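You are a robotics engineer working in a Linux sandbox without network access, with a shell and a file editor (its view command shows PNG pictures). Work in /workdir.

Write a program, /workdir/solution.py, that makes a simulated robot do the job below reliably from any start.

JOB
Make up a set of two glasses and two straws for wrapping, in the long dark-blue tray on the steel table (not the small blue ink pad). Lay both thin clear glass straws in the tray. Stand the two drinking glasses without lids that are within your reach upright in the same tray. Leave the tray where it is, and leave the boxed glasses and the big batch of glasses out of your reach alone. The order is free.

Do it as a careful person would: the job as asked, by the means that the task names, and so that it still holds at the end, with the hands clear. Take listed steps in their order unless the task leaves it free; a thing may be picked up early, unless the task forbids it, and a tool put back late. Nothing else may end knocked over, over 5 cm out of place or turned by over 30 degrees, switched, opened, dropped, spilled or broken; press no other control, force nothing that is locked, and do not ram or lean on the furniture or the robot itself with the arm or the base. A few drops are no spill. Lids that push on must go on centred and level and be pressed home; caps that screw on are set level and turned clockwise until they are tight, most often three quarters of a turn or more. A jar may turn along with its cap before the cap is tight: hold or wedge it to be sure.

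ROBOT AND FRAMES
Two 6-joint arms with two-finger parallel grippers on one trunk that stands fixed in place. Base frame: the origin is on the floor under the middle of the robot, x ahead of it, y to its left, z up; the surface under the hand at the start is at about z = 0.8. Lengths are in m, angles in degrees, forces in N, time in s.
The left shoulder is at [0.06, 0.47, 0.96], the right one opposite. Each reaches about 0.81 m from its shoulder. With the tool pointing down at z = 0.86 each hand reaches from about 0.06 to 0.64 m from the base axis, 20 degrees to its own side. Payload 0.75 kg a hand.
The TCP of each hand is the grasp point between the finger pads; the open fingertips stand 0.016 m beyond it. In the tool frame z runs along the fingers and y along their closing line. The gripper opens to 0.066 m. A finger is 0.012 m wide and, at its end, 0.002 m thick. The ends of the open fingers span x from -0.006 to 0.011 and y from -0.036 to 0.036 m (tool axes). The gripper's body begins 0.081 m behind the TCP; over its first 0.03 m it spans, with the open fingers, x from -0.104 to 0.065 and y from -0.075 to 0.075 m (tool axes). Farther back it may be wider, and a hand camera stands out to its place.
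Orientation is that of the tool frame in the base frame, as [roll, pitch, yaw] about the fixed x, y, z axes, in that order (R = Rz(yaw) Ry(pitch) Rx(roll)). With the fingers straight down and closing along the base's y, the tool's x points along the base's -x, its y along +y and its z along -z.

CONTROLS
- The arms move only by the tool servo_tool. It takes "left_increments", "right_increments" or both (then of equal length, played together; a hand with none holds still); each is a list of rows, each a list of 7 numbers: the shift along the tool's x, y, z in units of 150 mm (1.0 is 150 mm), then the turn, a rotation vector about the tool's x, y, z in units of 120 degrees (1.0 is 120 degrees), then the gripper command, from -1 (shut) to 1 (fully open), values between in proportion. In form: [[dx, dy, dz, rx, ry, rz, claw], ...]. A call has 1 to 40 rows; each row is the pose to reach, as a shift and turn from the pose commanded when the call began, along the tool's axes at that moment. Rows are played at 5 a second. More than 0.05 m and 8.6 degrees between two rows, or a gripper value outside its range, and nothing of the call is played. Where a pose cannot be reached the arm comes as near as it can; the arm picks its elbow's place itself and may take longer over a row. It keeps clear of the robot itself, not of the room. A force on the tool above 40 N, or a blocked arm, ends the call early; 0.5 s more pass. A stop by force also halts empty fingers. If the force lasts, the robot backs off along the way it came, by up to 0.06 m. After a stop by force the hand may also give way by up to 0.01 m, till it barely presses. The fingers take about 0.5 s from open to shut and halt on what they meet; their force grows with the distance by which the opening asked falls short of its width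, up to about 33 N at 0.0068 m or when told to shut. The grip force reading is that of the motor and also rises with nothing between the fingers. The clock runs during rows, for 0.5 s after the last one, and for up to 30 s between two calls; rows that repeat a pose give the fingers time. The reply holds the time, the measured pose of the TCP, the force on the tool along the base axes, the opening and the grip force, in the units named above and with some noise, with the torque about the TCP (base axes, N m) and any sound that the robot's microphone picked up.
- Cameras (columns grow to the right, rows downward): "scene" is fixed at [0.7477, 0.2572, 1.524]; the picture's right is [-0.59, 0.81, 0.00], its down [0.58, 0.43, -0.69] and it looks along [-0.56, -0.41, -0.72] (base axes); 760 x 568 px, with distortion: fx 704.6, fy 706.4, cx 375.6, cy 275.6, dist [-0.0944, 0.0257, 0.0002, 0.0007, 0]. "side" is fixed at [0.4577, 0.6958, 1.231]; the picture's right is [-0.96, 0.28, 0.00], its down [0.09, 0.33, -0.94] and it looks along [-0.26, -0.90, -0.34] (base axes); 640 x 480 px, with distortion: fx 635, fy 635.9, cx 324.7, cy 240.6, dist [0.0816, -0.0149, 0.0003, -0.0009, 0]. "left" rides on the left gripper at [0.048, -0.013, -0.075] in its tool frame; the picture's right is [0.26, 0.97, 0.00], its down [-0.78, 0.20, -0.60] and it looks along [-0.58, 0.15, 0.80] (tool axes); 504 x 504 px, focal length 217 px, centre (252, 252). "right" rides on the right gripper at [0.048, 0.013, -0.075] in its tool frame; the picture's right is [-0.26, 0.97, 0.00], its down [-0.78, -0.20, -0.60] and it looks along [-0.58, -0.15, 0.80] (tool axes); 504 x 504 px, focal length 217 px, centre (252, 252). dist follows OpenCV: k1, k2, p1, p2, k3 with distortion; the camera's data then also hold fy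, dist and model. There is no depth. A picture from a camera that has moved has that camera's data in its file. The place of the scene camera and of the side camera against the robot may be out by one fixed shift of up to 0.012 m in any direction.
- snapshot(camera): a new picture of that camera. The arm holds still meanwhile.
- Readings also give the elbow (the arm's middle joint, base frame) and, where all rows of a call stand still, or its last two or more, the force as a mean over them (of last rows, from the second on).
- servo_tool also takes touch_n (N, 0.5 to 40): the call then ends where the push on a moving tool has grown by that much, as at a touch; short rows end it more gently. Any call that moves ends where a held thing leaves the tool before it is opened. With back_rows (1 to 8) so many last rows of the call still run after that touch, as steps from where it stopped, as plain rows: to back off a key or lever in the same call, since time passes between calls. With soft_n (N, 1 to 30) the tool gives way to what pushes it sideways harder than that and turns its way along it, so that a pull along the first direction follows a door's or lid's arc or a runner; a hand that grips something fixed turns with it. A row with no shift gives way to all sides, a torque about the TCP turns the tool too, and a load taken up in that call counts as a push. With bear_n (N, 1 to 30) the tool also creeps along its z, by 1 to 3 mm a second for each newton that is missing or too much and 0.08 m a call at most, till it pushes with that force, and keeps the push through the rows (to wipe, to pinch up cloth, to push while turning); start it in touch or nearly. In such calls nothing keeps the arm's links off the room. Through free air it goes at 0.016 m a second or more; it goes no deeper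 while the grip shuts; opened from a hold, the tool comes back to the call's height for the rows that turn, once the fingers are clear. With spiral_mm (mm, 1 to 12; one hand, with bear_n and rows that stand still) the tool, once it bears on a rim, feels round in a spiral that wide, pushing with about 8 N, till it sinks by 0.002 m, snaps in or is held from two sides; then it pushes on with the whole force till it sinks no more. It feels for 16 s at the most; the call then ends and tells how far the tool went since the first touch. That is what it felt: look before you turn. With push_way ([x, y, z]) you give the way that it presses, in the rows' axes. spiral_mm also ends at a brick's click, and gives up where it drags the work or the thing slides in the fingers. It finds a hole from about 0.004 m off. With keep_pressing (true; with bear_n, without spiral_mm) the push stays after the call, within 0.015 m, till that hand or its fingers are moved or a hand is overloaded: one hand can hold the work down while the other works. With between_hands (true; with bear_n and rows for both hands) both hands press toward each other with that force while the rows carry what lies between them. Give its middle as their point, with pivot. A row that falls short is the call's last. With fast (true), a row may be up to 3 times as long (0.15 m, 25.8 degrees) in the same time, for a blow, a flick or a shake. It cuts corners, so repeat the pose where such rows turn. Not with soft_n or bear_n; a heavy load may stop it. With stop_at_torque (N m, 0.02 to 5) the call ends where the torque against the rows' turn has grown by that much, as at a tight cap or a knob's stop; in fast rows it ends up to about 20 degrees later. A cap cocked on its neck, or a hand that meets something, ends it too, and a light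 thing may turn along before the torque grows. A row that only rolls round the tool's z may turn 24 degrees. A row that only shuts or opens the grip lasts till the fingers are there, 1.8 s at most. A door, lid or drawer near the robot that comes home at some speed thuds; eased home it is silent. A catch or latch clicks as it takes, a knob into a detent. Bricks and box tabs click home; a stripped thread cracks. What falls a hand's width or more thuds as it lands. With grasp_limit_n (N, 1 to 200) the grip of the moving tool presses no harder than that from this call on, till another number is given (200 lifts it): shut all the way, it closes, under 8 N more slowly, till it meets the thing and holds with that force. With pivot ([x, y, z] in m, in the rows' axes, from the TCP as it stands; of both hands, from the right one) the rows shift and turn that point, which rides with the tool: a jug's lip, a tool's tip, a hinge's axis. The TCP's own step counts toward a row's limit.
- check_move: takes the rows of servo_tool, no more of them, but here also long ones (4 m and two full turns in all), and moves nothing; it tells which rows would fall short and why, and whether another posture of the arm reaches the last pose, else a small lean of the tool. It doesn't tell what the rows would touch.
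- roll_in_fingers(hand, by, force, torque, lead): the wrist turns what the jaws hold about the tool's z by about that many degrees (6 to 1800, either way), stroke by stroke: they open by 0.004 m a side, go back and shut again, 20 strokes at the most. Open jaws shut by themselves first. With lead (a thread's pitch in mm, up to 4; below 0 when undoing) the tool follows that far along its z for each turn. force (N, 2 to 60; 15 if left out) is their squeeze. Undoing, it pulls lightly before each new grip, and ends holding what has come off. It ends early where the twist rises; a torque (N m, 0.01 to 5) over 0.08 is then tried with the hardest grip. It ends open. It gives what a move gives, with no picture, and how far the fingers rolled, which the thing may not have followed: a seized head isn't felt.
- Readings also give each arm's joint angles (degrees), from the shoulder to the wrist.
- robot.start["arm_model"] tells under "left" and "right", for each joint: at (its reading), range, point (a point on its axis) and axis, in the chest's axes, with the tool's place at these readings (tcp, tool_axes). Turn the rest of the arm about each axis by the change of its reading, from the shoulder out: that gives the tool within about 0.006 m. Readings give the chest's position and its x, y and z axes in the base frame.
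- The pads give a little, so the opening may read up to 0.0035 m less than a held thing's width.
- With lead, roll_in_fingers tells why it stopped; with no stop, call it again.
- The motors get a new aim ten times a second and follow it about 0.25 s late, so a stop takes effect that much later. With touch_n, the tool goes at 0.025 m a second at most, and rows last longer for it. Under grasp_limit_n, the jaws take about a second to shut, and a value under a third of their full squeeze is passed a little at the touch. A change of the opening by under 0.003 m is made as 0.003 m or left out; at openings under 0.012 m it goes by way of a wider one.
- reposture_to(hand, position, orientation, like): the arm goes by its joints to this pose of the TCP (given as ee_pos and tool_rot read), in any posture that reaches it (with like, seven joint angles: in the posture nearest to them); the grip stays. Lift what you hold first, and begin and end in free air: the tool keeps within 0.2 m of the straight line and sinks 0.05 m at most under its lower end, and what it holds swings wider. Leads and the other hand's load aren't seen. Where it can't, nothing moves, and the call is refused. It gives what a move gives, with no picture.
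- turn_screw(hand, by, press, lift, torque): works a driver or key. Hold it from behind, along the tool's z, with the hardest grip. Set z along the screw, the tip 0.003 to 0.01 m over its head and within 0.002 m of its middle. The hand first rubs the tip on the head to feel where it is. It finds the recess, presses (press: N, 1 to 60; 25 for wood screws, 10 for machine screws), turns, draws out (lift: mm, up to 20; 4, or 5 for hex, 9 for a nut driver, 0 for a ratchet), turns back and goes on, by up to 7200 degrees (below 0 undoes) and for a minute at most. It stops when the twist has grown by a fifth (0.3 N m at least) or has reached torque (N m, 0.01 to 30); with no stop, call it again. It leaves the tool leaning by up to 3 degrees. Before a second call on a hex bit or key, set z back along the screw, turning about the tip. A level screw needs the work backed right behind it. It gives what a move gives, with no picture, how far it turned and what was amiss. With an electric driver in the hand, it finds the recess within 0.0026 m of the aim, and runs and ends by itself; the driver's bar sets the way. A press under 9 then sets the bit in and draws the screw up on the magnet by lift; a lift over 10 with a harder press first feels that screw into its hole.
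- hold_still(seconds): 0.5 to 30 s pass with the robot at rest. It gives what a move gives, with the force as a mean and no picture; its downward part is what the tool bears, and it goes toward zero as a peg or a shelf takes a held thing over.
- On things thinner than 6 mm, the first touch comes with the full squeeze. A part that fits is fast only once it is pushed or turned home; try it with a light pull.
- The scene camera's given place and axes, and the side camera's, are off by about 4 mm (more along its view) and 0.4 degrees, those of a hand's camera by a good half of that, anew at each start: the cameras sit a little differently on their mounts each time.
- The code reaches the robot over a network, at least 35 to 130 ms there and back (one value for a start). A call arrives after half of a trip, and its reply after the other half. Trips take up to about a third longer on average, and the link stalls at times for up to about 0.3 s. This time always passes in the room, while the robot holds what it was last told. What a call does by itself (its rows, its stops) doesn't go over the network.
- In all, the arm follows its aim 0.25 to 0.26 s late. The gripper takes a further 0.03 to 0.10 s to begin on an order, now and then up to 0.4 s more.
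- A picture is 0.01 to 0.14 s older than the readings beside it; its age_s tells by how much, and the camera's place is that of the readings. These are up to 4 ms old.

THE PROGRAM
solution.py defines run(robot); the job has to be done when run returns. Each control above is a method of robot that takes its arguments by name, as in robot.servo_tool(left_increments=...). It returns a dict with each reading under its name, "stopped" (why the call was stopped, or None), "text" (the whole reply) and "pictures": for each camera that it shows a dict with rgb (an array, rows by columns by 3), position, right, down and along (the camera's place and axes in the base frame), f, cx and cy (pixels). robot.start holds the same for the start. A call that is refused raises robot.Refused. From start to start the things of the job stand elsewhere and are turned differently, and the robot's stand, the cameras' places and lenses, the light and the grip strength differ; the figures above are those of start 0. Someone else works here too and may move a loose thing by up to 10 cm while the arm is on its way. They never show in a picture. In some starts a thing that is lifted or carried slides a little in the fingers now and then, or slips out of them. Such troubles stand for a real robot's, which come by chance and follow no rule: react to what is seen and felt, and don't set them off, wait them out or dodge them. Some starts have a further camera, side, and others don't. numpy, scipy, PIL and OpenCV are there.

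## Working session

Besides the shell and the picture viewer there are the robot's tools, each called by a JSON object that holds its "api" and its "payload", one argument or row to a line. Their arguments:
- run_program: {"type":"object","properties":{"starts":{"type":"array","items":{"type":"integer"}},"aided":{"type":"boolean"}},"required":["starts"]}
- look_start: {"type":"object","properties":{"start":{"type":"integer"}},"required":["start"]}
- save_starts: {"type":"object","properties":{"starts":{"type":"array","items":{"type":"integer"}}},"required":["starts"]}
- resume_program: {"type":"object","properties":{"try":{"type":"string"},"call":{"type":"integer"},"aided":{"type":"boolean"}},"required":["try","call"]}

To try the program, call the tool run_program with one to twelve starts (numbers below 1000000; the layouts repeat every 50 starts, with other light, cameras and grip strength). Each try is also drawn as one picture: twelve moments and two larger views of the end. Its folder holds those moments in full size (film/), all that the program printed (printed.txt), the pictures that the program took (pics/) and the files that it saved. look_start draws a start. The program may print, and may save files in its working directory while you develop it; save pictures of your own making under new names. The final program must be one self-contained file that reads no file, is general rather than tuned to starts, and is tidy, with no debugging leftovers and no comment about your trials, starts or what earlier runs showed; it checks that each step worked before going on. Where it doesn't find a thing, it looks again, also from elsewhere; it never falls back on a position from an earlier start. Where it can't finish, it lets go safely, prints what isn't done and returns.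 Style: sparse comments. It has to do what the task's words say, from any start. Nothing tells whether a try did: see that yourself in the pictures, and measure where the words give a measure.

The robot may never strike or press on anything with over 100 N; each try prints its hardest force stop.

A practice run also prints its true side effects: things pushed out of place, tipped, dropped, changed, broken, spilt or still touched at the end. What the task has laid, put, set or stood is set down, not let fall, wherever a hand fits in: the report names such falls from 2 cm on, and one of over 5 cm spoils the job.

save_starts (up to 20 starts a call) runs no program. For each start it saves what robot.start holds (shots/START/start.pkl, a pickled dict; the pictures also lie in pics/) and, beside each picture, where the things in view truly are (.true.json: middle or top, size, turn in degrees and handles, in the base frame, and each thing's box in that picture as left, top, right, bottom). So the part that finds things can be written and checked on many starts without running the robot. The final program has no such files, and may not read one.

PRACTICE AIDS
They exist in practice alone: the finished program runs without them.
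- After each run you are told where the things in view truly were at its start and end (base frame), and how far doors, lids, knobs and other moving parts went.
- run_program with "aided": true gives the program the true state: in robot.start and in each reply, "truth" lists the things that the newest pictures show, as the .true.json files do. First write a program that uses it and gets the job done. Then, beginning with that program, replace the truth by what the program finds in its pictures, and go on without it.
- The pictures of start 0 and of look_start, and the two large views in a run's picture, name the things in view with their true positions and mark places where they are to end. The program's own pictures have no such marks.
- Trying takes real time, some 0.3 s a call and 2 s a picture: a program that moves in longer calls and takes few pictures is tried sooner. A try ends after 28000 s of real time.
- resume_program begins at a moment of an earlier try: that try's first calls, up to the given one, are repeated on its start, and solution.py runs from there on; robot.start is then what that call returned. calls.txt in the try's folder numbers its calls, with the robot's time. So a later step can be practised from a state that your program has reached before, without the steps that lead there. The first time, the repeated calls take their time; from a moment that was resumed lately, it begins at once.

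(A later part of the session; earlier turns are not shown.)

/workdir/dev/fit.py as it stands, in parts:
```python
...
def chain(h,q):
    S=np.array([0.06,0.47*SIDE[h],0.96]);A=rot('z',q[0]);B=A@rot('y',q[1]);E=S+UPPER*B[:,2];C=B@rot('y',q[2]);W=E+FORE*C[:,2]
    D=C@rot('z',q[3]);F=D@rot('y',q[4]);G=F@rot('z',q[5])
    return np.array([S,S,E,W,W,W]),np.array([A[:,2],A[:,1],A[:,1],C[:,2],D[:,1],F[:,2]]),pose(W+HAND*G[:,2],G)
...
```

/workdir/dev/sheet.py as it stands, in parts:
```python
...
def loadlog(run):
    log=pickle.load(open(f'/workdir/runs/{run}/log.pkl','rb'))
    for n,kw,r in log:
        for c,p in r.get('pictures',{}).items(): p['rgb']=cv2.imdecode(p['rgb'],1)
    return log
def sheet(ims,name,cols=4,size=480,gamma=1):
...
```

View /workdir/dev/z.jpg

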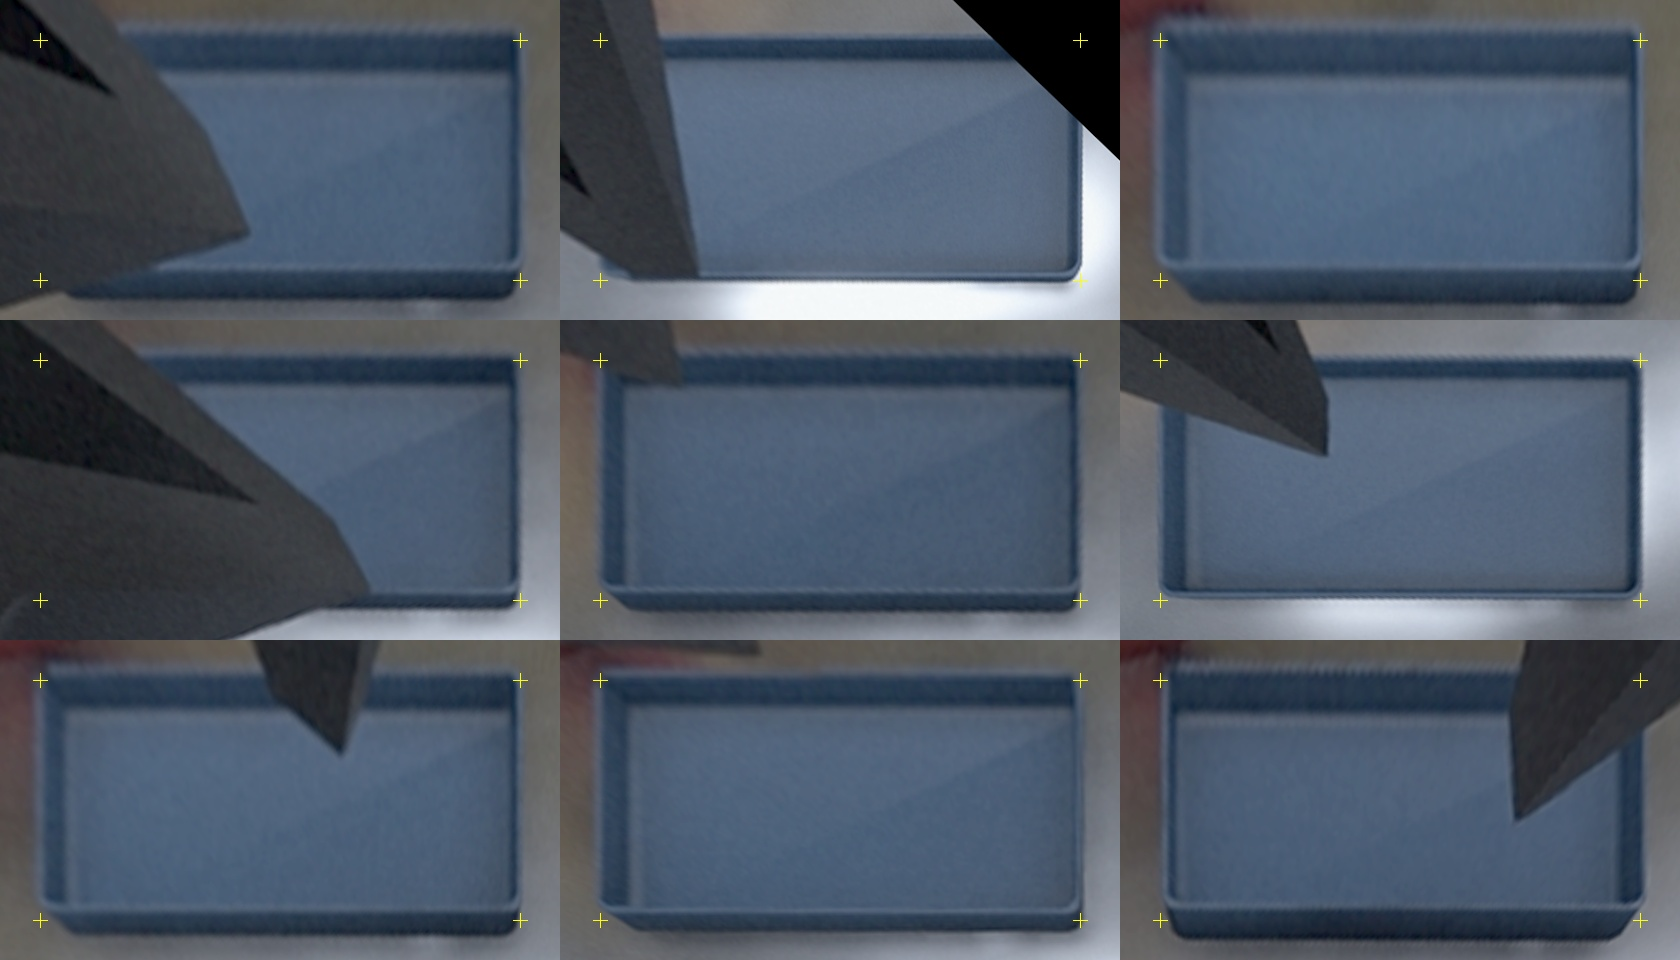

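```bash
mkdir -p /workdir/src; cd /workdir/src; cat > a_core.py <<'EOF'
"""Lays two glass straws in the blue tray and stands two glasses between them."""
import itertools

import cv2
import numpy as np
from scipy import ndimage
from scipy.spatial.transform import Rotation

HANDS = ("left", "right")
UP = np.array([0.0, 0.0, 1.0])
TABLE = 0.8
FLOOR = TABLE + 0.003
TRAY_HALF, TRAY_HEIGHT, TRAY_CORNER, TRAY_DRAFT = np.array([0.12, 0.06]), 0.022, 0.008, 0.002
STRAW_HALF, STRAW_R = 0.1, 0.004
GLASS_R, RIM_R, GLASS_HEIGHT = 0.035, 0.0315, 0.148
FULL_OPENING = 0.066


# ---------------------------------------------------------------- geometry

def unit(v):
    return v / np.maximum(np.linalg.norm(v, axis=-1, keepdims=True), 1e-12)


def heading(angle):
    return np.array([np.cos(angle), np.sin(angle), 0.0])


def rot_x(a):
    return np.array([[1, 0, 0], [0, np.cos(a), -np.sin(a)], [0, np.sin(a), np.cos(a)]])


def rot_y(a):
    return np.array([[np.cos(a), 0, np.sin(a)], [0, 1, 0], [-np.sin(a), 0, np.cos(a)]])


def rot_z(a):
    return np.array([[np.cos(a), -np.sin(a), 0], [np.sin(a), np.cos(a), 0], [0, 0, 1]])


def rotation(vector):
    return cv2.Rodrigues(np.array(vector, float))[0]


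def rotation_vector(R):
    return Rotation.from_matrix(R).as_rotvec()


def wrap(angle, period=2 * np.pi):
    return (angle + period / 2) % period - period / 2


def pose(position, R=np.eye(3)):
    T = np.eye(4)
    T[:3, :3], T[:3, 3] = R, position
    return T


def nudge(x):
    return pose(x[:3], rotation(x[3:]))


def carried(T, points):
    return points @ T[:3, :3].T + T[:3, 3]


def shifted(T, by):
    return pose(T[:3, 3] + by, T[:3, :3])


def pointing_down(yaw, pitch=0.0, roll=0.0):
    """Tool axes with the camera facing yaw; pitch leans the fingers that way, roll to its left."""
    return rot_z(yaw) @ rot_x(roll) @ rot_y(np.pi - pitch)


def read_pose(reply, hand):
    R = Rotation.from_euler("xyz", reply[hand + "_tool_rot"], degrees=True).as_matrix()
    return pose(reply[hand + "_ee_pos"], R)


def camera_pose(picture):
    u, _, v = np.linalg.svd(np.array([picture["right"], picture["down"], picture["along"]], float).T)
    return pose(picture["position"], u @ v)


class Chain:
    """One arm: base turn, shoulder, elbow and a spherical wrist."""

    def __init__(self, start, hand):
        model = start["arm_model"][hand]
        shoulder, elbow, wrist = np.array(model["point"])[[1, 3, 5]]
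        self.shoulder = shoulder + start["chest position"]
        self.upper = np.linalg.norm(elbow - shoulder)
        self.fore = np.linalg.norm(wrist - elbow)
        self.hand = np.linalg.norm(model["tcp"] - wrist)

    def links(self, q):
        """Points on the joints' axes, the axes and the tool's pose."""
        base = rot_z(q[0])
        fore = base @ rot_y(q[1] + q[2])
        elbow = self.shoulder + self.upper * (base @ rot_y(q[1]))[:, 2]
        wrist = elbow + self.fore * fore[:, 2]
        fork = fore @ rot_z(q[3])
        tool = fork @ rot_y(q[4]) @ rot_z(q[5])
        points = np.array([self.shoulder, self.shoulder, elbow, wrist, wrist, wrist])
        axes = np.array([UP, base[:, 1], base[:, 1], fore[:, 2], fork[:, 1], tool[:, 2]])
        return points, axes, pose(wrist + self.hand * tool[:, 2], tool)

    def tool(self, q):
        return self.links(q)[2]

    def joints(self, T):
        """Joint angles for a tool pose; out of reach, the elbow comes out straight."""
        w = T[:3, 3] - self.hand * T[:3, 2] - self.shoulder
        bend = np.arccos(np.clip((w @ w - self.upper ** 2 - self.fore ** 2) / (2 * self.upper * self.fore), -1, 1))
        turn = np.arctan2(w[1], w[0])
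        lean = np.arctan2(np.hypot(w[0], w[1]), w[2])
        lean -= np.arctan2(self.fore * np.sin(bend), self.upper + self.fore * np.cos(bend))
        R = (rot_z(turn) @ rot_y(lean + bend)).T @ T[:3, :3]
        return np.array([turn, lean, bend, np.arctan2(R[1, 2], R[0, 2]),
                         np.arccos(np.clip(R[2, 2], -1, 1)), np.arctan2(R[2, 1], -R[2, 0])])


EOF
cat > b_views.py <<'EOF'
# ---------------------------------------------------------------- pictures

# One finger as boxes (x from, x to, thickness, z) whose hull hides part of the hand camera's picture.
FINGER = ((-0.003, 0.013, 0.004, 0.018), (-0.006, 0.023, 0.026, -0.026), (-0.014, 0.026, 0.05, -0.075))


def finger_corners(side, opening):
    return np.array([[x, side * (opening / 2 + y), z]
                     for x0, x1, thick, z in FINGER for x in (x0, x1) for y in (-0.002, thick)])


class View:
    """A picture with its lens; T is the best estimate of the camera's pose."""

    def __init__(self, name, picture):
        self.name = name
        self.given = self.T = camera_pose(picture)
        self.focal = np.array([picture["f"], picture.get("fy", picture["f"])])
        self.centre = np.array([picture["cx"], picture["cy"]]) - 0.5
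        self.dist = picture.get("dist")
        self.rgb = rgb = np.asarray(picture["rgb"])[..., :3].astype(np.float32)
        self.grey = rgb.mean(2)
        soft = cv2.GaussianBlur(rgb, (0, 0), 0.8) + 8
        self.blue = np.log(soft[..., 2] / soft[..., 0])
        self.blue -= np.clip(np.median(self.blue[self.grey > 60]) if (self.grey > 60).any() else 0, -0.1, 0.3)
        green = np.log(soft[..., 1] / soft[..., 0])
        self.tray_colour = (self.blue > 0.3) & (green > 0.33 * self.blue) & (green < 0.95 * self.blue)
        self.clear = np.ones(self.grey.shape, np.uint8)
        self.clear[:3] = self.clear[-3:] = self.clear[:, :3] = self.clear[:, -3:] = 0

    @property
    def eye(self):
        return self.T[:3, 3]

    def project(self, points, T=None):
        T = self.T if T is None else T
        c = (points - T[:3, 3]) @ T[:3, :3]
        xy = c[..., :2] / np.maximum(c[..., 2:], 1e-3)
        if self.dist is not None:
            k1, k2, p1, p2, k3 = self.dist
            x, y = xy[..., 0], xy[..., 1]
            r = np.minimum(x * x + y * y, 1.0)
            k = 1 + r * (k1 + r * (k2 + r * k3))
            xy = np.stack([x * k + 2 * p1 * x * y + p2 * (r + 2 * x * x),
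                           y * k + 2 * p2 * x * y + p1 * (r + 2 * y * y)], -1)
        return np.clip(xy * self.focal + self.centre, -2e4, 2e4)

    def hide(self, corners, T=None, mask=None):
        hull = cv2.convexHull(self.project(corners, T).astype(np.int32))
        cv2.fillConvexPoly(self.clear if mask is None else mask, hull, 0)

    def sees(self, uv):
        return sample(self.clear, uv) > 0

    def across(self, points, tangents):
        """Pixels of the points of an edge and the edge's normals in the picture."""
        uv = self.project(points)
        t = unit(self.project(points + 1e-4 * tangents) - uv)
        return uv, np.stack([-t[..., 1], t[..., 0]], -1)

    def slopes(self, points, normals):
        """Pixels along the normals per metre that the points move."""
        steps = self.project(points[:, None] + 1e-5 * np.eye(3)) - self.project(points)[:, None]
        return np.einsum("nij,nj->ni", steps, normals) * 1e5


def sample(image, uv):
    flat = uv.reshape(-1, 2).astype(np.float32)
    width = 1024
    grid = np.zeros((len(flat) // width + 1, width, 2), np.float32)
    grid.reshape(-1, 2)[:len(flat)] = flat
    values = cv2.remap(image, grid, None, cv2.INTER_LINEAR)
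    return values.reshape((-1,) + image.shape[2:])[:len(flat)].reshape(uv.shape[:-1] + image.shape[2:])


def strongest_step(view, image, uv, normals, reach):
    """Where the image rises most steeply along each normal: the pixel, and the rise there."""
    steps = np.arange(-reach - 1, reach + 1.01, 0.5)
    along = np.stack([normals[:, 1], -normals[:, 0]], -1)
    line = uv[:, None] + steps[:, None] * normals[:, None]
    values = sum(sample(image, line + k * along[:, None]) for k in (-1.5, 0, 1.5)) / 3
    seen = view.sees(line)
    rise = (values[:, 4:] - values[:, :-4]) * (seen[:, 4:] & seen[:, :-4])
    best = np.clip(rise.argmax(1), 1, rise.shape[1] - 2)
    rows = np.arange(len(uv))
    a, b, c = (rise[rows, best + k] for k in (-1, 0, 1))
    peak = (b >= a) & (b >= c) & (a != 0) & (c != 0) & seen[:, len(steps) // 2]
    offset = steps[best + 2] + 0.25 * np.clip((a - c) / np.minimum(a - 2 * b + c, -1e-6), -1, 1)
    return uv + offset[:, None] * normals, b * peak


# ---------------------------------------------------------------- the tray

def flat_pose(x, y, yaw, z=TABLE):
    return pose([x, y, z], rot_z(yaw))


def tray_outline(eye):
    """Points of the tray's silhouette from an eye, all in the tray's frame, with outward normals."""
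    inner = TRAY_HALF - TRAY_CORNER
    points, normals = [], []
    for axis, side in itertools.product((0, 1), (-1, 1)):
        along = np.linspace(-1, 1, int(inner[1 - axis] / 0.003)) * inner[1 - axis]
        wall = np.zeros((len(along), 3))
        wall[:, 1 - axis] = along
        foot = TRAY_HALF[axis] - TRAY_DRAFT
        faces_eye = side * eye[axis] > foot + TRAY_DRAFT * eye[2] / TRAY_HEIGHT
        wall[:, axis] = side * (foot if faces_eye else TRAY_HALF[axis])
        wall[:, 2] = 0.0 if faces_eye else TRAY_HEIGHT
        points.append(wall)
        normals.append(np.tile(side * np.eye(3)[axis], (len(along), 1)))
    return np.concatenate(points), np.concatenate(normals)


def tray_edges(view, tray, reach):
    """Matches the tray's outline in a view: points in the tray's frame, pixels, normals."""
    local, outward = tray_outline(carried(np.linalg.inv(tray), view.eye))
    points, outward = carried(tray, local), outward @ tray[:3, :3].T
    uv, normals = view.across(points, np.cross(outward, UP))
    normals *= np.sign(np.sum((view.project(points + 1e-3 * outward) - uv) * normals, 1))[:, None]
    found, rise = strongest_step(view, -view.blue, uv, normals, reach)
    good = (rise > 0.1) & (sample(view.blue, found - 2.5 * normals) > 0.25)
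    sharp, rise = strongest_step(view, view.rgb[..., 0], found, normals, 1.5)
    found[rise > 8] = sharp[rise > 8]
    return local[good], found[good], normals[good]


def ground_grid(step, x_range=(0.12, 0.72), y_range=(-0.45, 0.55)):
    x, y = np.meshgrid(np.arange(*x_range, step), np.arange(*y_range, step), indexing="ij")
    return np.stack([x, y, np.full(x.shape, TABLE)], -1)


def find_tray(views):
    """Rough pose of the tray-sized patch of tray colour, or None."""
    step = 0.005
    grid = ground_grid(step) + [0, 0, TRAY_HEIGHT / 2]
    votes, looks = 0.0, 0.3
    for view in views:
        uv = view.project(grid)
        seen = view.sees(uv)
        votes, looks = votes + seen * sample(view.tray_colour.astype(np.float32), uv), looks + seen
    share = (votes / looks).astype(np.float32)
    offsets = np.stack(np.meshgrid(*[np.arange(-34, 35) * step] * 2, indexing="ij"), -1)
    best = (0.25, None)
    for yaw in np.radians(np.arange(0, 180, 3)):
        outside = (np.abs(offsets @ rot_z(yaw)[:2, :2]) - TRAY_HALF).max(-1)
        inside, ring = outside < 0.002, (outside > 0.004) & (outside < 0.03)
        score = cv2.filter2D(share, -1, inside / inside.sum() - 0.5 * ring / ring.sum(), borderType=cv2.BORDER_CONSTANT)
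        if score.max() > best[0]:
            best = (score.max(), flat_pose(*grid.reshape(-1, 3)[score.argmax(), :2], yaw))
    return best[1]


def edge_rows(view, points, found, normals):
    """Misses in pixels and their slopes against a shift and turn (about the origin) of the points."""
    slopes = view.slopes(points, normals)
    return np.sum((view.project(points) - found) * normals, 1), np.c_[slopes, np.cross(points, slopes)]


def twists(points, axes):
    return np.c_[np.cross(points, axes), axes].T


def frame_twists(T):
    """Base-frame twists of small shifts along and turns about a frame's own axes."""
    return np.c_[np.r_[T[:3, :3], np.zeros((3, 3))], twists(T[:3, 3], T[:3, :3].T)]


EOF
cat > c_calib.py <<'EOF'
# ---------------------------------------------------------------- calibration

JOINT_SPREAD = np.radians([1.5, 1.5, 1.5, 4.0, 2.0, 2.0])
MOUNT_SPREAD = np.r_[[0.002] * 3, np.radians([0.3] * 3)]
STAND_SPREAD = np.r_[[0.009] * 3, np.radians([0.5] * 3)]
VIEW_SPREAD = np.r_[[0.0004] * 3, np.radians([0.08] * 3)]


class Rig:
    """What is known of the arms' joint offsets and of how the cameras sit."""

    def __init__(self, start):
        self.chain = {hand: Chain(start, hand) for hand in HANDS}
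        self.mount = {hand: np.linalg.inv(read_pose(start, hand)) @ camera_pose(start["pictures"][hand])
                      for hand in HANDS}
        self.offset = {hand: np.zeros(6) for hand in HANDS}
        self.slip = {name: np.zeros(6) for name in start["pictures"]}

    def view(self, name, picture, opening=FULL_OPENING):
        view = View(name, picture)
        if name in HANDS:
            view.q = self.chain[name].joints(view.given @ np.linalg.inv(self.mount[name]))
            for side in (-1, 1):
                view.hide(finger_corners(side, opening), self.mount[name])
        self.place(view)
        return view

    def camera_on(self, hand):
        return self.mount[hand] @ nudge(self.slip[hand])

    def place(self, view):
        if view.name in HANDS:
            view.tool = self.chain[view.name].tool(view.q + self.offset[view.name])
            view.T = view.tool @ self.camera_on(view.name)
        else:
            view.T = view.given @ nudge(self.slip[view.name])

    def calibrate(self, views, tray):
        """Fits offsets, cameras and tray to the tray's outline; gives the tray and each view's agreement."""
        names = list(self.slip)
        spread = np.concatenate([[0.05, 0.05, 0.3]] + [JOINT_SPREAD] * 2
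                                + [MOUNT_SPREAD if name in HANDS else STAND_SPREAD for name in names]
                                + [VIEW_SPREAD] * len(views))
        x = np.zeros(len(spread))
        blocks, columns = x[3:].reshape(-1, 6), np.arange(3, len(x)).reshape(-1, 6)
        rough = tray

        def apply():
            self.offset = dict(zip(HANDS, blocks[:2].copy()))
            self.slip = dict(zip(names, blocks[2:].copy()))
            for view, own in zip(views, blocks[-len(views):]):
                self.place(view)
                view.T = view.T @ nudge(own)
            return rough @ flat_pose(*x[:3], 0)

        tray = apply()
        for reach in (24, 20, 14, 9, 6, 4, 3, 3):
            matches = [tray_edges(view, tray, reach) for view in views]
            for _ in range(3):
                H, g = np.diag(spread ** -2.0), x / spread ** 2
                agreement = []
                for view, own, (local, found, normals) in zip(views, columns[-len(views):], matches):
                    miss, rows = edge_rows(view, carried(tray, local), found, normals)
                    agreement.append(int(np.sum(np.abs(miss) < 1)))
                    used = [np.arange(3), columns[2 + names.index(view.name)], own]
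                    moves = [frame_twists(tray)[:, [0, 1, 5]], -frame_twists(view.T), -frame_twists(view.T)]
                    if view.name in HANDS:
                        points, axes, _ = self.chain[view.name].links(view.q + self.offset[view.name])
                        used.append(columns[HANDS.index(view.name)])
                        moves.append(-twists(points, axes))
                    used, J = np.concatenate(used), rows @ np.hstack(moves)
                    weight = (3 / reach) ** 2 / (1 + (miss / (reach / 4)) ** 2) ** 2
                    H[np.ix_(used, used)] += J.T @ (J * weight[:, None])
                    g[used] += J.T @ (weight * miss)
                x -= np.linalg.solve(H, g)
                tray = apply()
        self.H = H
        return tray, agreement


EOF
cd ../dev; cat > lib.py <<'EOF'
import glob,pickle,sys
exec(''.join(open(f).read() for f in sorted(glob.glob('/workdir/src/[a-y]_*.py'))))
from sheet import loadlog,sheet
np.set_printoptions(suppress=True,linewidth=200,precision=2)
def run_views(run,rig=None):
    log=loadlog(run);rig=rig or Rig(log[0][2]);V=[];last=None
    for i,(n,kw,r) in enumerate(log):
        if 'left_opening' in r:last=r
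        for c,p in r.get('pictures',{}).items():
            v=rig.view(c,p,last.get(c+'_opening',0));v.truth=r.get('truth');v.index=i;v.tag=kw.get('tag');v.reply=last;V.append(v)
    return rig,V,log
def truth(V,name):
    out={}
    for v in V:
        for t in v.truth or []:
            if t['name']==name and 'centre' in t: out[tuple(t['centre'])]=t
    return list(out.values())
def show(v,gamma=.7): return (255*(v.rgb[...,::-1]/255)**gamma).astype(np.uint8).copy()
def dots(im,uv,col,k=1):
    for p in uv:
        if np.abs(p).max()<5000: cv2.circle(im,tuple((((p+.5)*k-.5)*16).astype(int)),12,col,-1,cv2.LINE_AA,4)
EOF
cat > t_cal.py <<'EOF'
from lib import *
import time
for run in sys.argv[1:]:
    rig,V,log=run_views(run);V=V[4:];t=truth(V,'straw tray')[0]
    for sub in (V,V[:2]+V[2::4],V[:2]+V[3::4]):
        rig.offset={h:np.zeros(6) for h in HANDS};rig.slip={n:np.zeros(6) for n in rig.slip}
        for v in V:rig.place(v)
        t0=time.time();tr=find_tray(sub);t1=time.time();tray,ag=rig.calibrate(sub,tr)
        print(run,'tray err',(tr[:2,3]-t['centre'][:2])*1000,(tray[:2,3]-t['centre'][:2])*1000,round(np.degrees(wrap(np.arctan2(tray[1,0],tray[0,0])-np.radians(t['yaw']),np.pi)),1),round(t1-t0,1),round(time.time()-t1,1),ag)
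        for h in HANDS:print('   ',np.degrees(rig.offset[h]),rig.slip[h][:3]*1000,np.degrees(rig.slip[h][3:]))
        if sub is V:
            ims=[]
            for v in V[:2]+V[2::4]:
                im=show(v);im[v.clear==0]//=2;l,f,n=tray_edges(v,tray,3);dots(im,f,(0,255,255));ims.append(im)
            sheet(ims,'sheet.jpg',size=440)
EOF
python3 t_cal.py 004_start1 004_start2 004_start3
```

```text
004_start1 tray err [0. 5.] [-0.11 -4.14] -0.3 0.2 1.3 [69, 51, 63, 35, 58, 90, 27, 77, 53, 88, 53, 65, 72, 87, 75, 78, 58, 46, 69, 77, 107, 87, 69, 31, 69, 99, 81, 100, 74, 93, 52, 97, 108, 94, 81, 42, 104, 108]
    [-0.21 -0.22 -0.43 -0.22  0.44  1.29] [ 0.5  -0.6   3.75] [-0.07 -0.21 -0.13]
    [ 1.12  0.42 -0.14 -4.84  0.54  1.68] [0.01 0.6  1.93] [ 0.07 -0.5  -0.33]
004_start1 tray err [ 0. 10.] [ 2.13 -6.72] 1.0 0.1 0.3 [67, 50, 54, 22, 51, 61, 64, 85, 95, 78, 86]
    [ 0.56  0.16 -0.65 -0.92 -0.17  0.98] [-1.42 -0.13  1.8 ] [-0.19 -0.19 -0.08]
    [ 1.17  0.62 -0.9  -5.37  1.64  0.69] [-4.58  0.24  2.89] [-0.03 -0.04  0.1 ]
004_start1 tray err [5. 0.] [-5.51 -2.7 ] -0.3 0.1 0.4 [71, 51, 36, 73, 60, 75, 80, 52, 82, 96, 73]
    [-0.88 -0.72  0.57 -0.07  0.05  0.54] [1.32 0.65 0.08] [-0.21 -0.06 -0.06]
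    [ 1.83  0.47 -0.17 -4.79  0.76  2.5 ] [-2.2   3.37 -1.09] [-0.02 -0.34 -0.12]
004_start2 tray err [9. 1.] [-1.75  0.05] -0.2 0.2 1.0 [45, 65, 73, 57, 57, 92, 67, 57, 57, 43, 84, 84, 101, 98, 71, 63, 93, 62, 105, 78, 59, 101, 90, 96, 83, 99, 95, 61, 98, 94, 83, 92, 80, 49, 103, 58, 48, 90]
    [ 0.95 -0.3  -0.19 -2.1   1.69  1.51] [ 1.32 -1.79  2.08] [-0.34  0.08  0.07]
    [-0.18 -0.27  0.55  0.93 -0.38  0.83] [ 0.71 -0.   -1.91] [-0.11 -0.33 -0.24]
004_start2 tray err [9. 1.] [-2.35 -0.11] -0.1 0.2 0.3 [45, 65, 76, 68, 87, 73, 102, 98, 91, 79, 104]
    [ 0.86 -0.48  0.03 -2.08  1.54  1.26] [ 0.68 -2.17  1.68] [-0.34  0.19  0.16]
    [ 0.11 -0.04  0.3   0.7  -0.2   0.94] [-2.51 -0.5  -1.9 ] [-0.17 -0.1   0.01]
004_start2 tray err [4. 6.] [0.7  2.91] -0.0 0.1 0.3 [44, 65, 57, 55, 84, 63, 78, 86, 95, 88, 56]
    [ 1.26 -0.41  0.11 -2.01  1.39  1.68] [ 1.8  -0.55  1.5 ] [-0.25  0.01  0.01]
    [-0.05 -0.08 -0.05  0.98 -0.14  0.72] [ 0.42  0.11 -1.13] [ 0.02 -0.54 -0.39]
004_start3 tray err [ 24. -10.] [7.52 4.85] 0.4 0.2 1.3 [69, 63, 66, 79, 93, 60, 84, 52, 74, 67, 50, 47, 95, 83, 48, 87, 79, 47, 69, 67, 92, 81, 89, 97, 72, 69, 79, 105, 96, 74, 60, 95, 78, 68, 55, 69, 103, 74]
    [ 2.28  0.03 -0.69 -3.93  1.09 -0.09] [ 2.63 -0.32 -1.68] [-0.29 -0.1  -0.14]
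    [-1.72 -0.58 -0.03  5.25 -1.4  -0.63] [-3.26 -2.17 -2.82] [-0.17 -0.14 -0.04]
004_start3 tray err [24. -5.] [11.74  0.79] 0.2 0.1 0.4 [68, 65, 66, 86, 50, 77, 65, 103, 81, 59, 54]
    [ 1.95  1.33 -2.51 -3.36  1.61 -0.27] [1.29 1.78 0.74] [-0.05  0.1   0.04]
    [-2.3  -0.51 -0.18  5.21 -1.26 -0.77] [-2.15 -0.46 -1.59] [-0.03 -0.26 -0.17]
004_start3 tray err [14. -5.] [7.96 3.49] 0.4 0.1 0.4 [69, 63, 79, 46, 66, 87, 80, 97, 104, 95, 80]
    [ 2.15  0.2  -0.87 -3.8   0.86 -0.14] [ 1.11  0.21 -0.71] [-0.18  0.13  0.07]
    [-1.56 -1.27  0.67  4.96 -1.52 -0.57] [-2.07 -2.1  -0.25] [-0.   -0.24 -0.14]
```

View /workdir/dev/sheet.jpg

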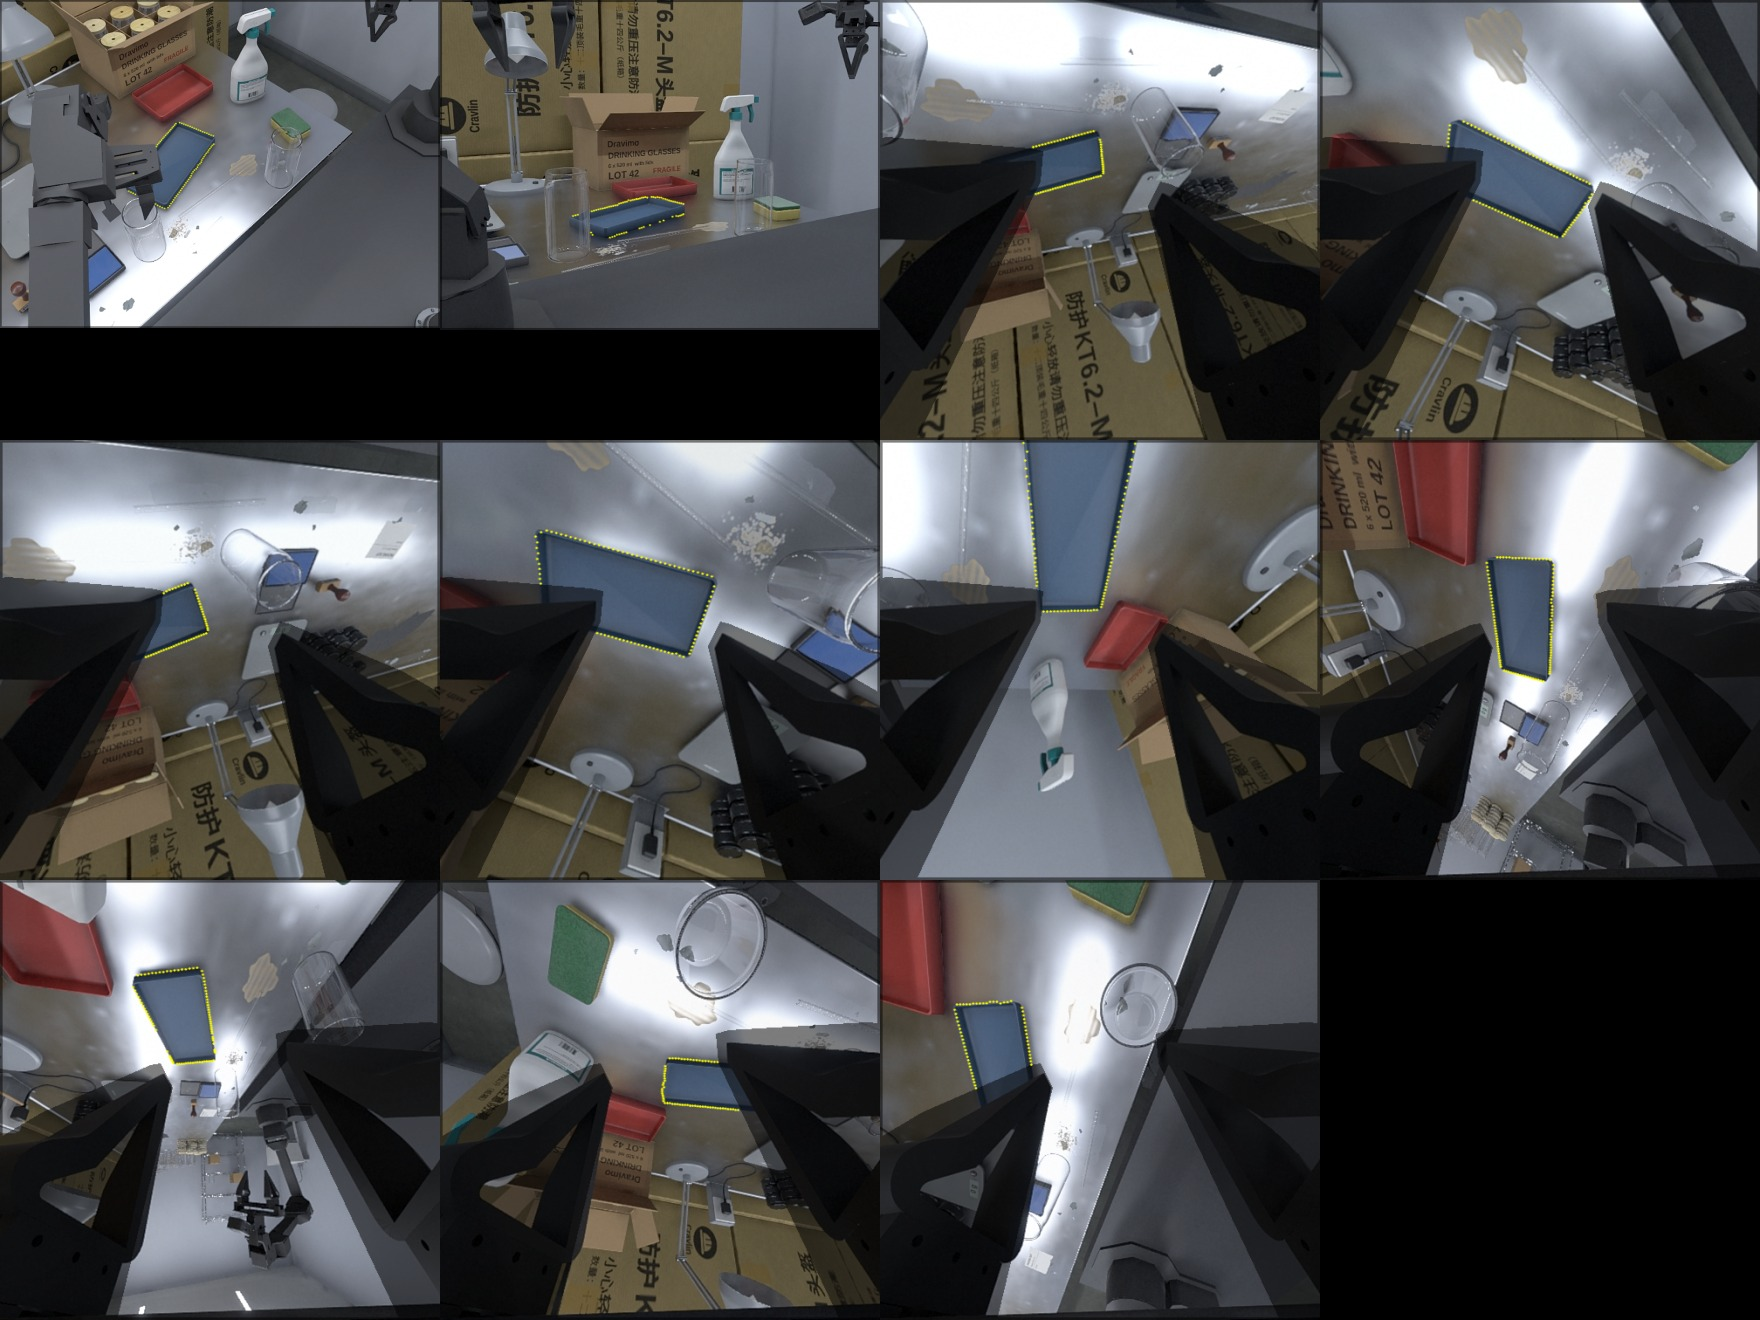

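```bash
cd /workdir/src; cat > m_motion.py <<'EOF'
# ---------------------------------------------------------------- moving the arms

FRICTION = np.radians([0.08, 0.85, 0.35, 0.05, 0.22, 0.1])
SHOULDER_SAG = np.radians(2.2)  # per metre that the hand is out


def blend(T0, T1, share):
    turn = rotation_vector(T0[:3, :3].T @ T1[:3, :3])
    return pose(T0[:3, 3] + share * (T1[:3, 3] - T0[:3, 3]), T0[:3, :3] @ rotation(share * turn))


def gap(T0, T1):
    """Distance and angle between two poses."""
    cosine = (np.sum(T0[:3, :3] * T1[:3, :3]) - 1) / 2
    return np.linalg.norm(T1[:3, 3] - T0[:3, 3]), np.arccos(np.clip(cosine, -1, 1))


def timed(path, speed):
    """Poses a fifth of a second apart along a path, starting and ending gently."""
    spans = [max(d / speed, a / np.radians(min(32, 260 * speed)), 1e-6)
             for d, a in (gap(a, b) for a, b in zip(path, path[1:]))]
    marks = np.r_[0, np.cumsum(spans)] * 5
    count = int(np.ceil(marks[-1])) + (2 if marks[-1] > 1 else 0)
    pace = np.minimum(np.minimum(np.arange(count), np.arange(count)[::-1]) + 1, 3.0)
    poses = []
    for t in np.cumsum(pace) / pace.sum() * marks[-1]:
        k = min(np.searchsorted(marks, t) - 1, len(spans) - 1)
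        poses.append(blend(path[k], path[k + 1], (t - marks[k]) / (marks[k + 1] - marks[k])))
    return poses


class Arm:
    """Moves one hand to true poses, allowing for its joints' offsets, sag and friction."""

    def __init__(self, robot, rig, hand):
        self.robot, self.rig, self.hand, self.chain = robot, rig, hand, rig.chain[hand]
        self.side = 1 if hand == "left" else -1
        self.aperture = FULL_OPENING
        self.take(robot.start)
        self.commanded = read_pose(robot.start, hand)
        self.way, self.bias = np.zeros(6), -self.sag(self.q)

    def take(self, reply):
        self.reply = reply
        self.q = self.chain.joints(read_pose(reply, self.hand))
        self.opening = reply[self.hand + "_opening"]

    @property
    def pose(self):
        return self.chain.tool(self.q + self.rig.offset[self.hand])

    def sag(self, q):
        return np.array([0, -SHOULDER_SAG * (self.chain.upper * np.sin(q[1]) + self.chain.fore), 0, 0, 0, 0])

    def play(self, commands, **options):
        """Sends commanded poses; False where the call ended early."""
        while commands:
            rows, last = [], self.commanded
            while commands and len(rows) < 40:
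                distance, angle = gap(last, commands[0])
                share = max(distance / 0.048, angle / np.radians(8.3))
                last = commands.pop(0) if share <= 1 else blend(last, commands[0], 1 / np.ceil(share))
                step = np.linalg.inv(self.commanded) @ last
                rows.append([*(step[:3, 3] / 0.15).tolist(), *(np.degrees(rotation_vector(step[:3, :3])) / 120).tolist(),
                             float(np.clip(2 * self.aperture / FULL_OPENING - 1, -1, 1))])
            self.take(self.robot.servo_tool(**{self.hand + "_increments": rows}, **options))
            self.commanded = last
            if self.reply["stopped"] or gap(last, self.chain.tool(self.q))[0] > 0.06:
                self.commanded = self.chain.tool(self.q)
                self.way, self.bias = np.zeros(6), -self.sag(self.q)
                return False
        return True

    def move(self, *path, speed=0.15, free=True, **options):
        """Goes through the poses; with free false it may end against something."""
        commands, before = [], self.q
        for T in timed([self.pose, *path], speed):
            q = before + wrap(self.chain.joints(T) - self.rig.offset[self.hand] - before)
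            self.way = np.clip(self.way + (q - before) / np.radians(0.06), -1, 1)
            aim, before = q + self.sag(q) + FRICTION * self.way + self.bias, q
            commands.append(self.chain.tool(aim))
        done = self.play(commands + commands[-1:], **options)
        if done and free:
            self.bias += wrap(before - self.q)
        return done

    def settle(self, T, within=0.0012, **options):
        for _ in range(4):
            if gap(self.pose, T)[0] < within:
                return True
            if not self.move(T, speed=0.05, **options):
                return False
        return gap(self.pose, T)[0] < 3 * within

    def grip(self, aperture, rows=4, **options):
        self.aperture = aperture
        return self.play([self.commanded] * rows, **options)


EOF
cd ../dev; cat > tap.py <<'EOF'
import pickle
class Tap:
    def __init__(s,robot):
        s.robot=robot;s.start=robot.start;s.Refused=robot.Refused;s.log=[('start',{},s.strip(robot.start))];s.last=robot.start;s.tag=''
    def strip(s,r):
        r=dict(r);r['pictures']={c:{k:(v if k!='rgb' else cv2.imencode('.png',v)[1]) for k,v in p.items()} for c,p in r.get('pictures',{}).items()}
        return r
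    def __getattr__(s,name):
        def f(**kw):
            r=getattr(s.robot,name)(**kw);s.log.append((name,dict(kw,tag=s.tag),s.strip(r)));s.last=r;return r
        return f
    def save(s): pickle.dump(s.log,open('log.pkl','wb'))
    def true(s,name): return [t for t in s.last.get('truth',[]) if t['name']==name and 'centre' in t]
np.set_printoptions(suppress=True,linewidth=200,precision=1)
EOF
cat > exp3.py <<'EOF'
def okq(arm,T,bend=30):
    q=np.degrees(arm.chain.joints(T));return bend<q[2]<140 and 18<q[4]<118 and abs(q[5])<160 and abs(q[3])<100
def body(R):
    rig=Rig(R.start);arms={h:Arm(R,rig,h) for h in HANDS};rng=np.random.default_rng(1);D=np.radians
    tt=R.true('straw tray')[0];tc=np.array(tt['centre'])
    def snap(c): return rig.view(c,R.snapshot(camera=c)['pictures'][c],arms[c].opening if c in arms else 0)
    def go(a,T,tag='',settle=False,**kw):
        R.tag=tag;n=len(R.log);a.move(T,**kw);e=(a.pose-T)[:3,3]*1000
        if settle:a.settle(T)
        if tag:print(len(R.log)-1,tag,'err',e,(a.pose-T)[:3,3]*1000,len(R.log)-n,'F',a.reply[a.hand+'_ft_force'],'op',a.opening,a.reply['stopped'],np.degrees(a.q).round())
    park={h:pose([.24,.33*a.side,1.12],pointing_down(D(-35*a.side))) for h,a in arms.items()}
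    for h,a in arms.items():
        T=a.pose;T[2,3]=max(T[2,3],1.03);a.move(T,park[h])
    V=[snap('scene'),snap('side')]
    for h,a in arms.items():
        n=0;s=a.side
        while n<7:
            p=np.array([rng.uniform(.2,.48),tc[1]+s*rng.uniform(-.05,.25),rng.uniform(.995,1.05)])
            T=pose(p,pointing_down(-s*D(rng.uniform(-50,150)),D(rng.uniform(-25,30)),D(rng.uniform(-25,25))))
            if T[2,2]>-.8 or gap(a.pose,T)[1]>2.2 or not all(okq(a,blend(a.pose,T,f)) for f in np.linspace(.2,1,9)): continue
            c=carried(np.linalg.inv(T@rig.mount[h]),tc)
            if c[2]<.1 or not -.8<c[1]/c[2]<-.3 or abs(c[0]/c[2])>.6: continue
            go(a,T);V.append(snap(h));n+=1
        a.move(pose([.26,.2*s,1.08],pointing_down(D(-50*s))),park[h])
    tray,ag=rig.calibrate(V,find_tray(V));print(ag,{h:np.degrees(rig.offset[h]) for h in HANDS})
    ty=np.arctan2(tray[1,0],tray[0,0]);Tt=flat_pose(*tc[:2],ty+wrap(D(tt['yaw'])-ty,np.pi));G=tray@np.linalg.inv(Tt);print('gauge',(tray-Tt)[:3,3]*1000)
    def rep(tag):
        tt=R.true('straw tray');Ti=np.linalg.inv(Tt)
        print('  ',tag,[(t['name'][-5:],(carried(Ti,np.array(t['centre']))*1000).round().tolist(),t['yaw'],t['tilt']) for n in('glass straw','drinking glass','straw tray') for t in R.true(n) if n!='straw tray' or np.abs(np.array(t['centre'])-tc).max()>0])
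    TIP=np.array([.005,0,.016])
    def at(p,Rm,tip=TIP):return pose(p-Rm@tip,Rm)
    a=arms['left'];snap('scene')
    straws=sorted(R.true('glass straw'),key=lambda t:-t['centre'][0])
    for t,wall,roll,pitch in zip(straws,(1,-1),(20,0),(15,15)):
        c=carried(G,np.array(t['centre']));yaw=-np.pi/2+wrap(D(t['yaw'])+np.pi/2,np.pi);Rm=pointing_down(yaw,D(pitch));c[2]=TABLE
        a.aperture=.032;go(a,at(c+[0,0,.2],Rm));snap('left');go(a,at(c+[0,0,.08],Rm),'s pre');snap('left');go(a,at(c+[0,0,.02],Rm),'s low',True);snap('left')
        for z in(.008,.004,0,-.004):
            go(a,at(c+[0,0,z],Rm),f's z{z}',speed=.03,free=False) if z==.008 else a.play([shifted(a.commanded,[0,0,-.004])]*2)
            print('     tip z',round((carried(a.pose,TIP)[2]-TABLE)*1000,1),a.reply['left_ft_force'])
        a.grip(0,6,grasp_limit_n=15);print('grip',a.opening,a.reply['left_gripper_force']);rep('gripped')
        held=carried(np.linalg.inv(a.pose),c+[0,0,.004]);held[1]=0;print(held*1000)
        go(a,shifted(a.pose,[0,0,.04]),'lift',speed=.05);snap('left');rep('lifted')
        yaw2=-np.pi/2+wrap(ty+np.pi/2,np.pi);out=heading(yaw2+np.pi/2)*wall
        p=tray[:3,3]+out*(.044 if roll else .038)+[0,0,.007];Rm=pointing_down(yaw2,D(pitch),D(roll*wall))
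        go(a,at(p+[0,0,.035],Rm,held),'over',True,speed=.08);snap('left');rep('over')
        go(a,at(p+[0,0,.012],Rm,held),'in',True,speed=.04);snap('left')
        go(a,at(p-[0,0,.003],Rm,held),'down',speed=.03,free=False);rep('down')
        a.grip(.014);print(a.opening);rep('opened');snap('left');snap('scene')
        go(a,shifted(a.pose,[0,0,.04]),'up',speed=.04);rep('up');snap('left');a.aperture=.066;go(a,shifted(a.pose,[-.03,.03,.15]));snap('left');rep('away')
    for h,pitch in(('left',10),('right',35)):
        a=arms[h];s=a.side;t=max(R.true('drinking glass'),key=lambda t:s*t['centre'][1]);c=carried(G,np.array(t['centre']));c[2]=TABLE+GLASS_HEIGHT
        p=tray[:3,3]+heading(ty)*np.sign(np.sin(ty))*s*.06+[0,0,.003+GLASS_HEIGHT]
        def hand(c,dz,yaw):
            Rm=pointing_down(yaw,D(pitch));return at(c+heading(yaw-s*np.pi/2)*-.0315+[0,0,dz-.012],Rm,np.array([.005,0,.001]))
        yaw=-s*D(60)
        a.aperture=.036;go(a,hand(c,.1,yaw));snap(h);go(a,hand(c,.045,yaw),'g pre',True);snap(h);go(a,hand(c,0,yaw),'g in',True,speed=.05);snap(h);rep('in')
        a.grip(0,6,grasp_limit_n=200);print('grip',a.opening,a.reply[h+'_gripper_force'],a.reply['text'][-80:]);rep('gripped');snap(h)
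        go(a,hand(c,.04,yaw),'lift',True,speed=.04);rep('lifted');snap(h);snap('scene');snap('side')
        go(a,hand(p,.035,yaw),'over',True,speed=.08);rep('over');snap(h)
        go(a,hand(p,.012,yaw),'in',True,speed=.04);rep('in');snap(h)
        go(a,hand(p,-.004,yaw),'down',speed=.03,free=False);rep('down')
        a.grip(.03);rep('opened');go(a,hand(p,.06,yaw),'up',speed=.05);rep('up');snap(h);a.aperture=.066
        a.move(pose([.3,.2*s,1.08],pointing_down(D(-50*s))),park[h]);snap('scene')
def run(robot):
    R=Tap(robot)
    try: body(R)
    finally: R.save()
EOF
cat ../src/[a-y]_*.py tap.py exp3.py > ../solution.py
```

```text
(no output)
```

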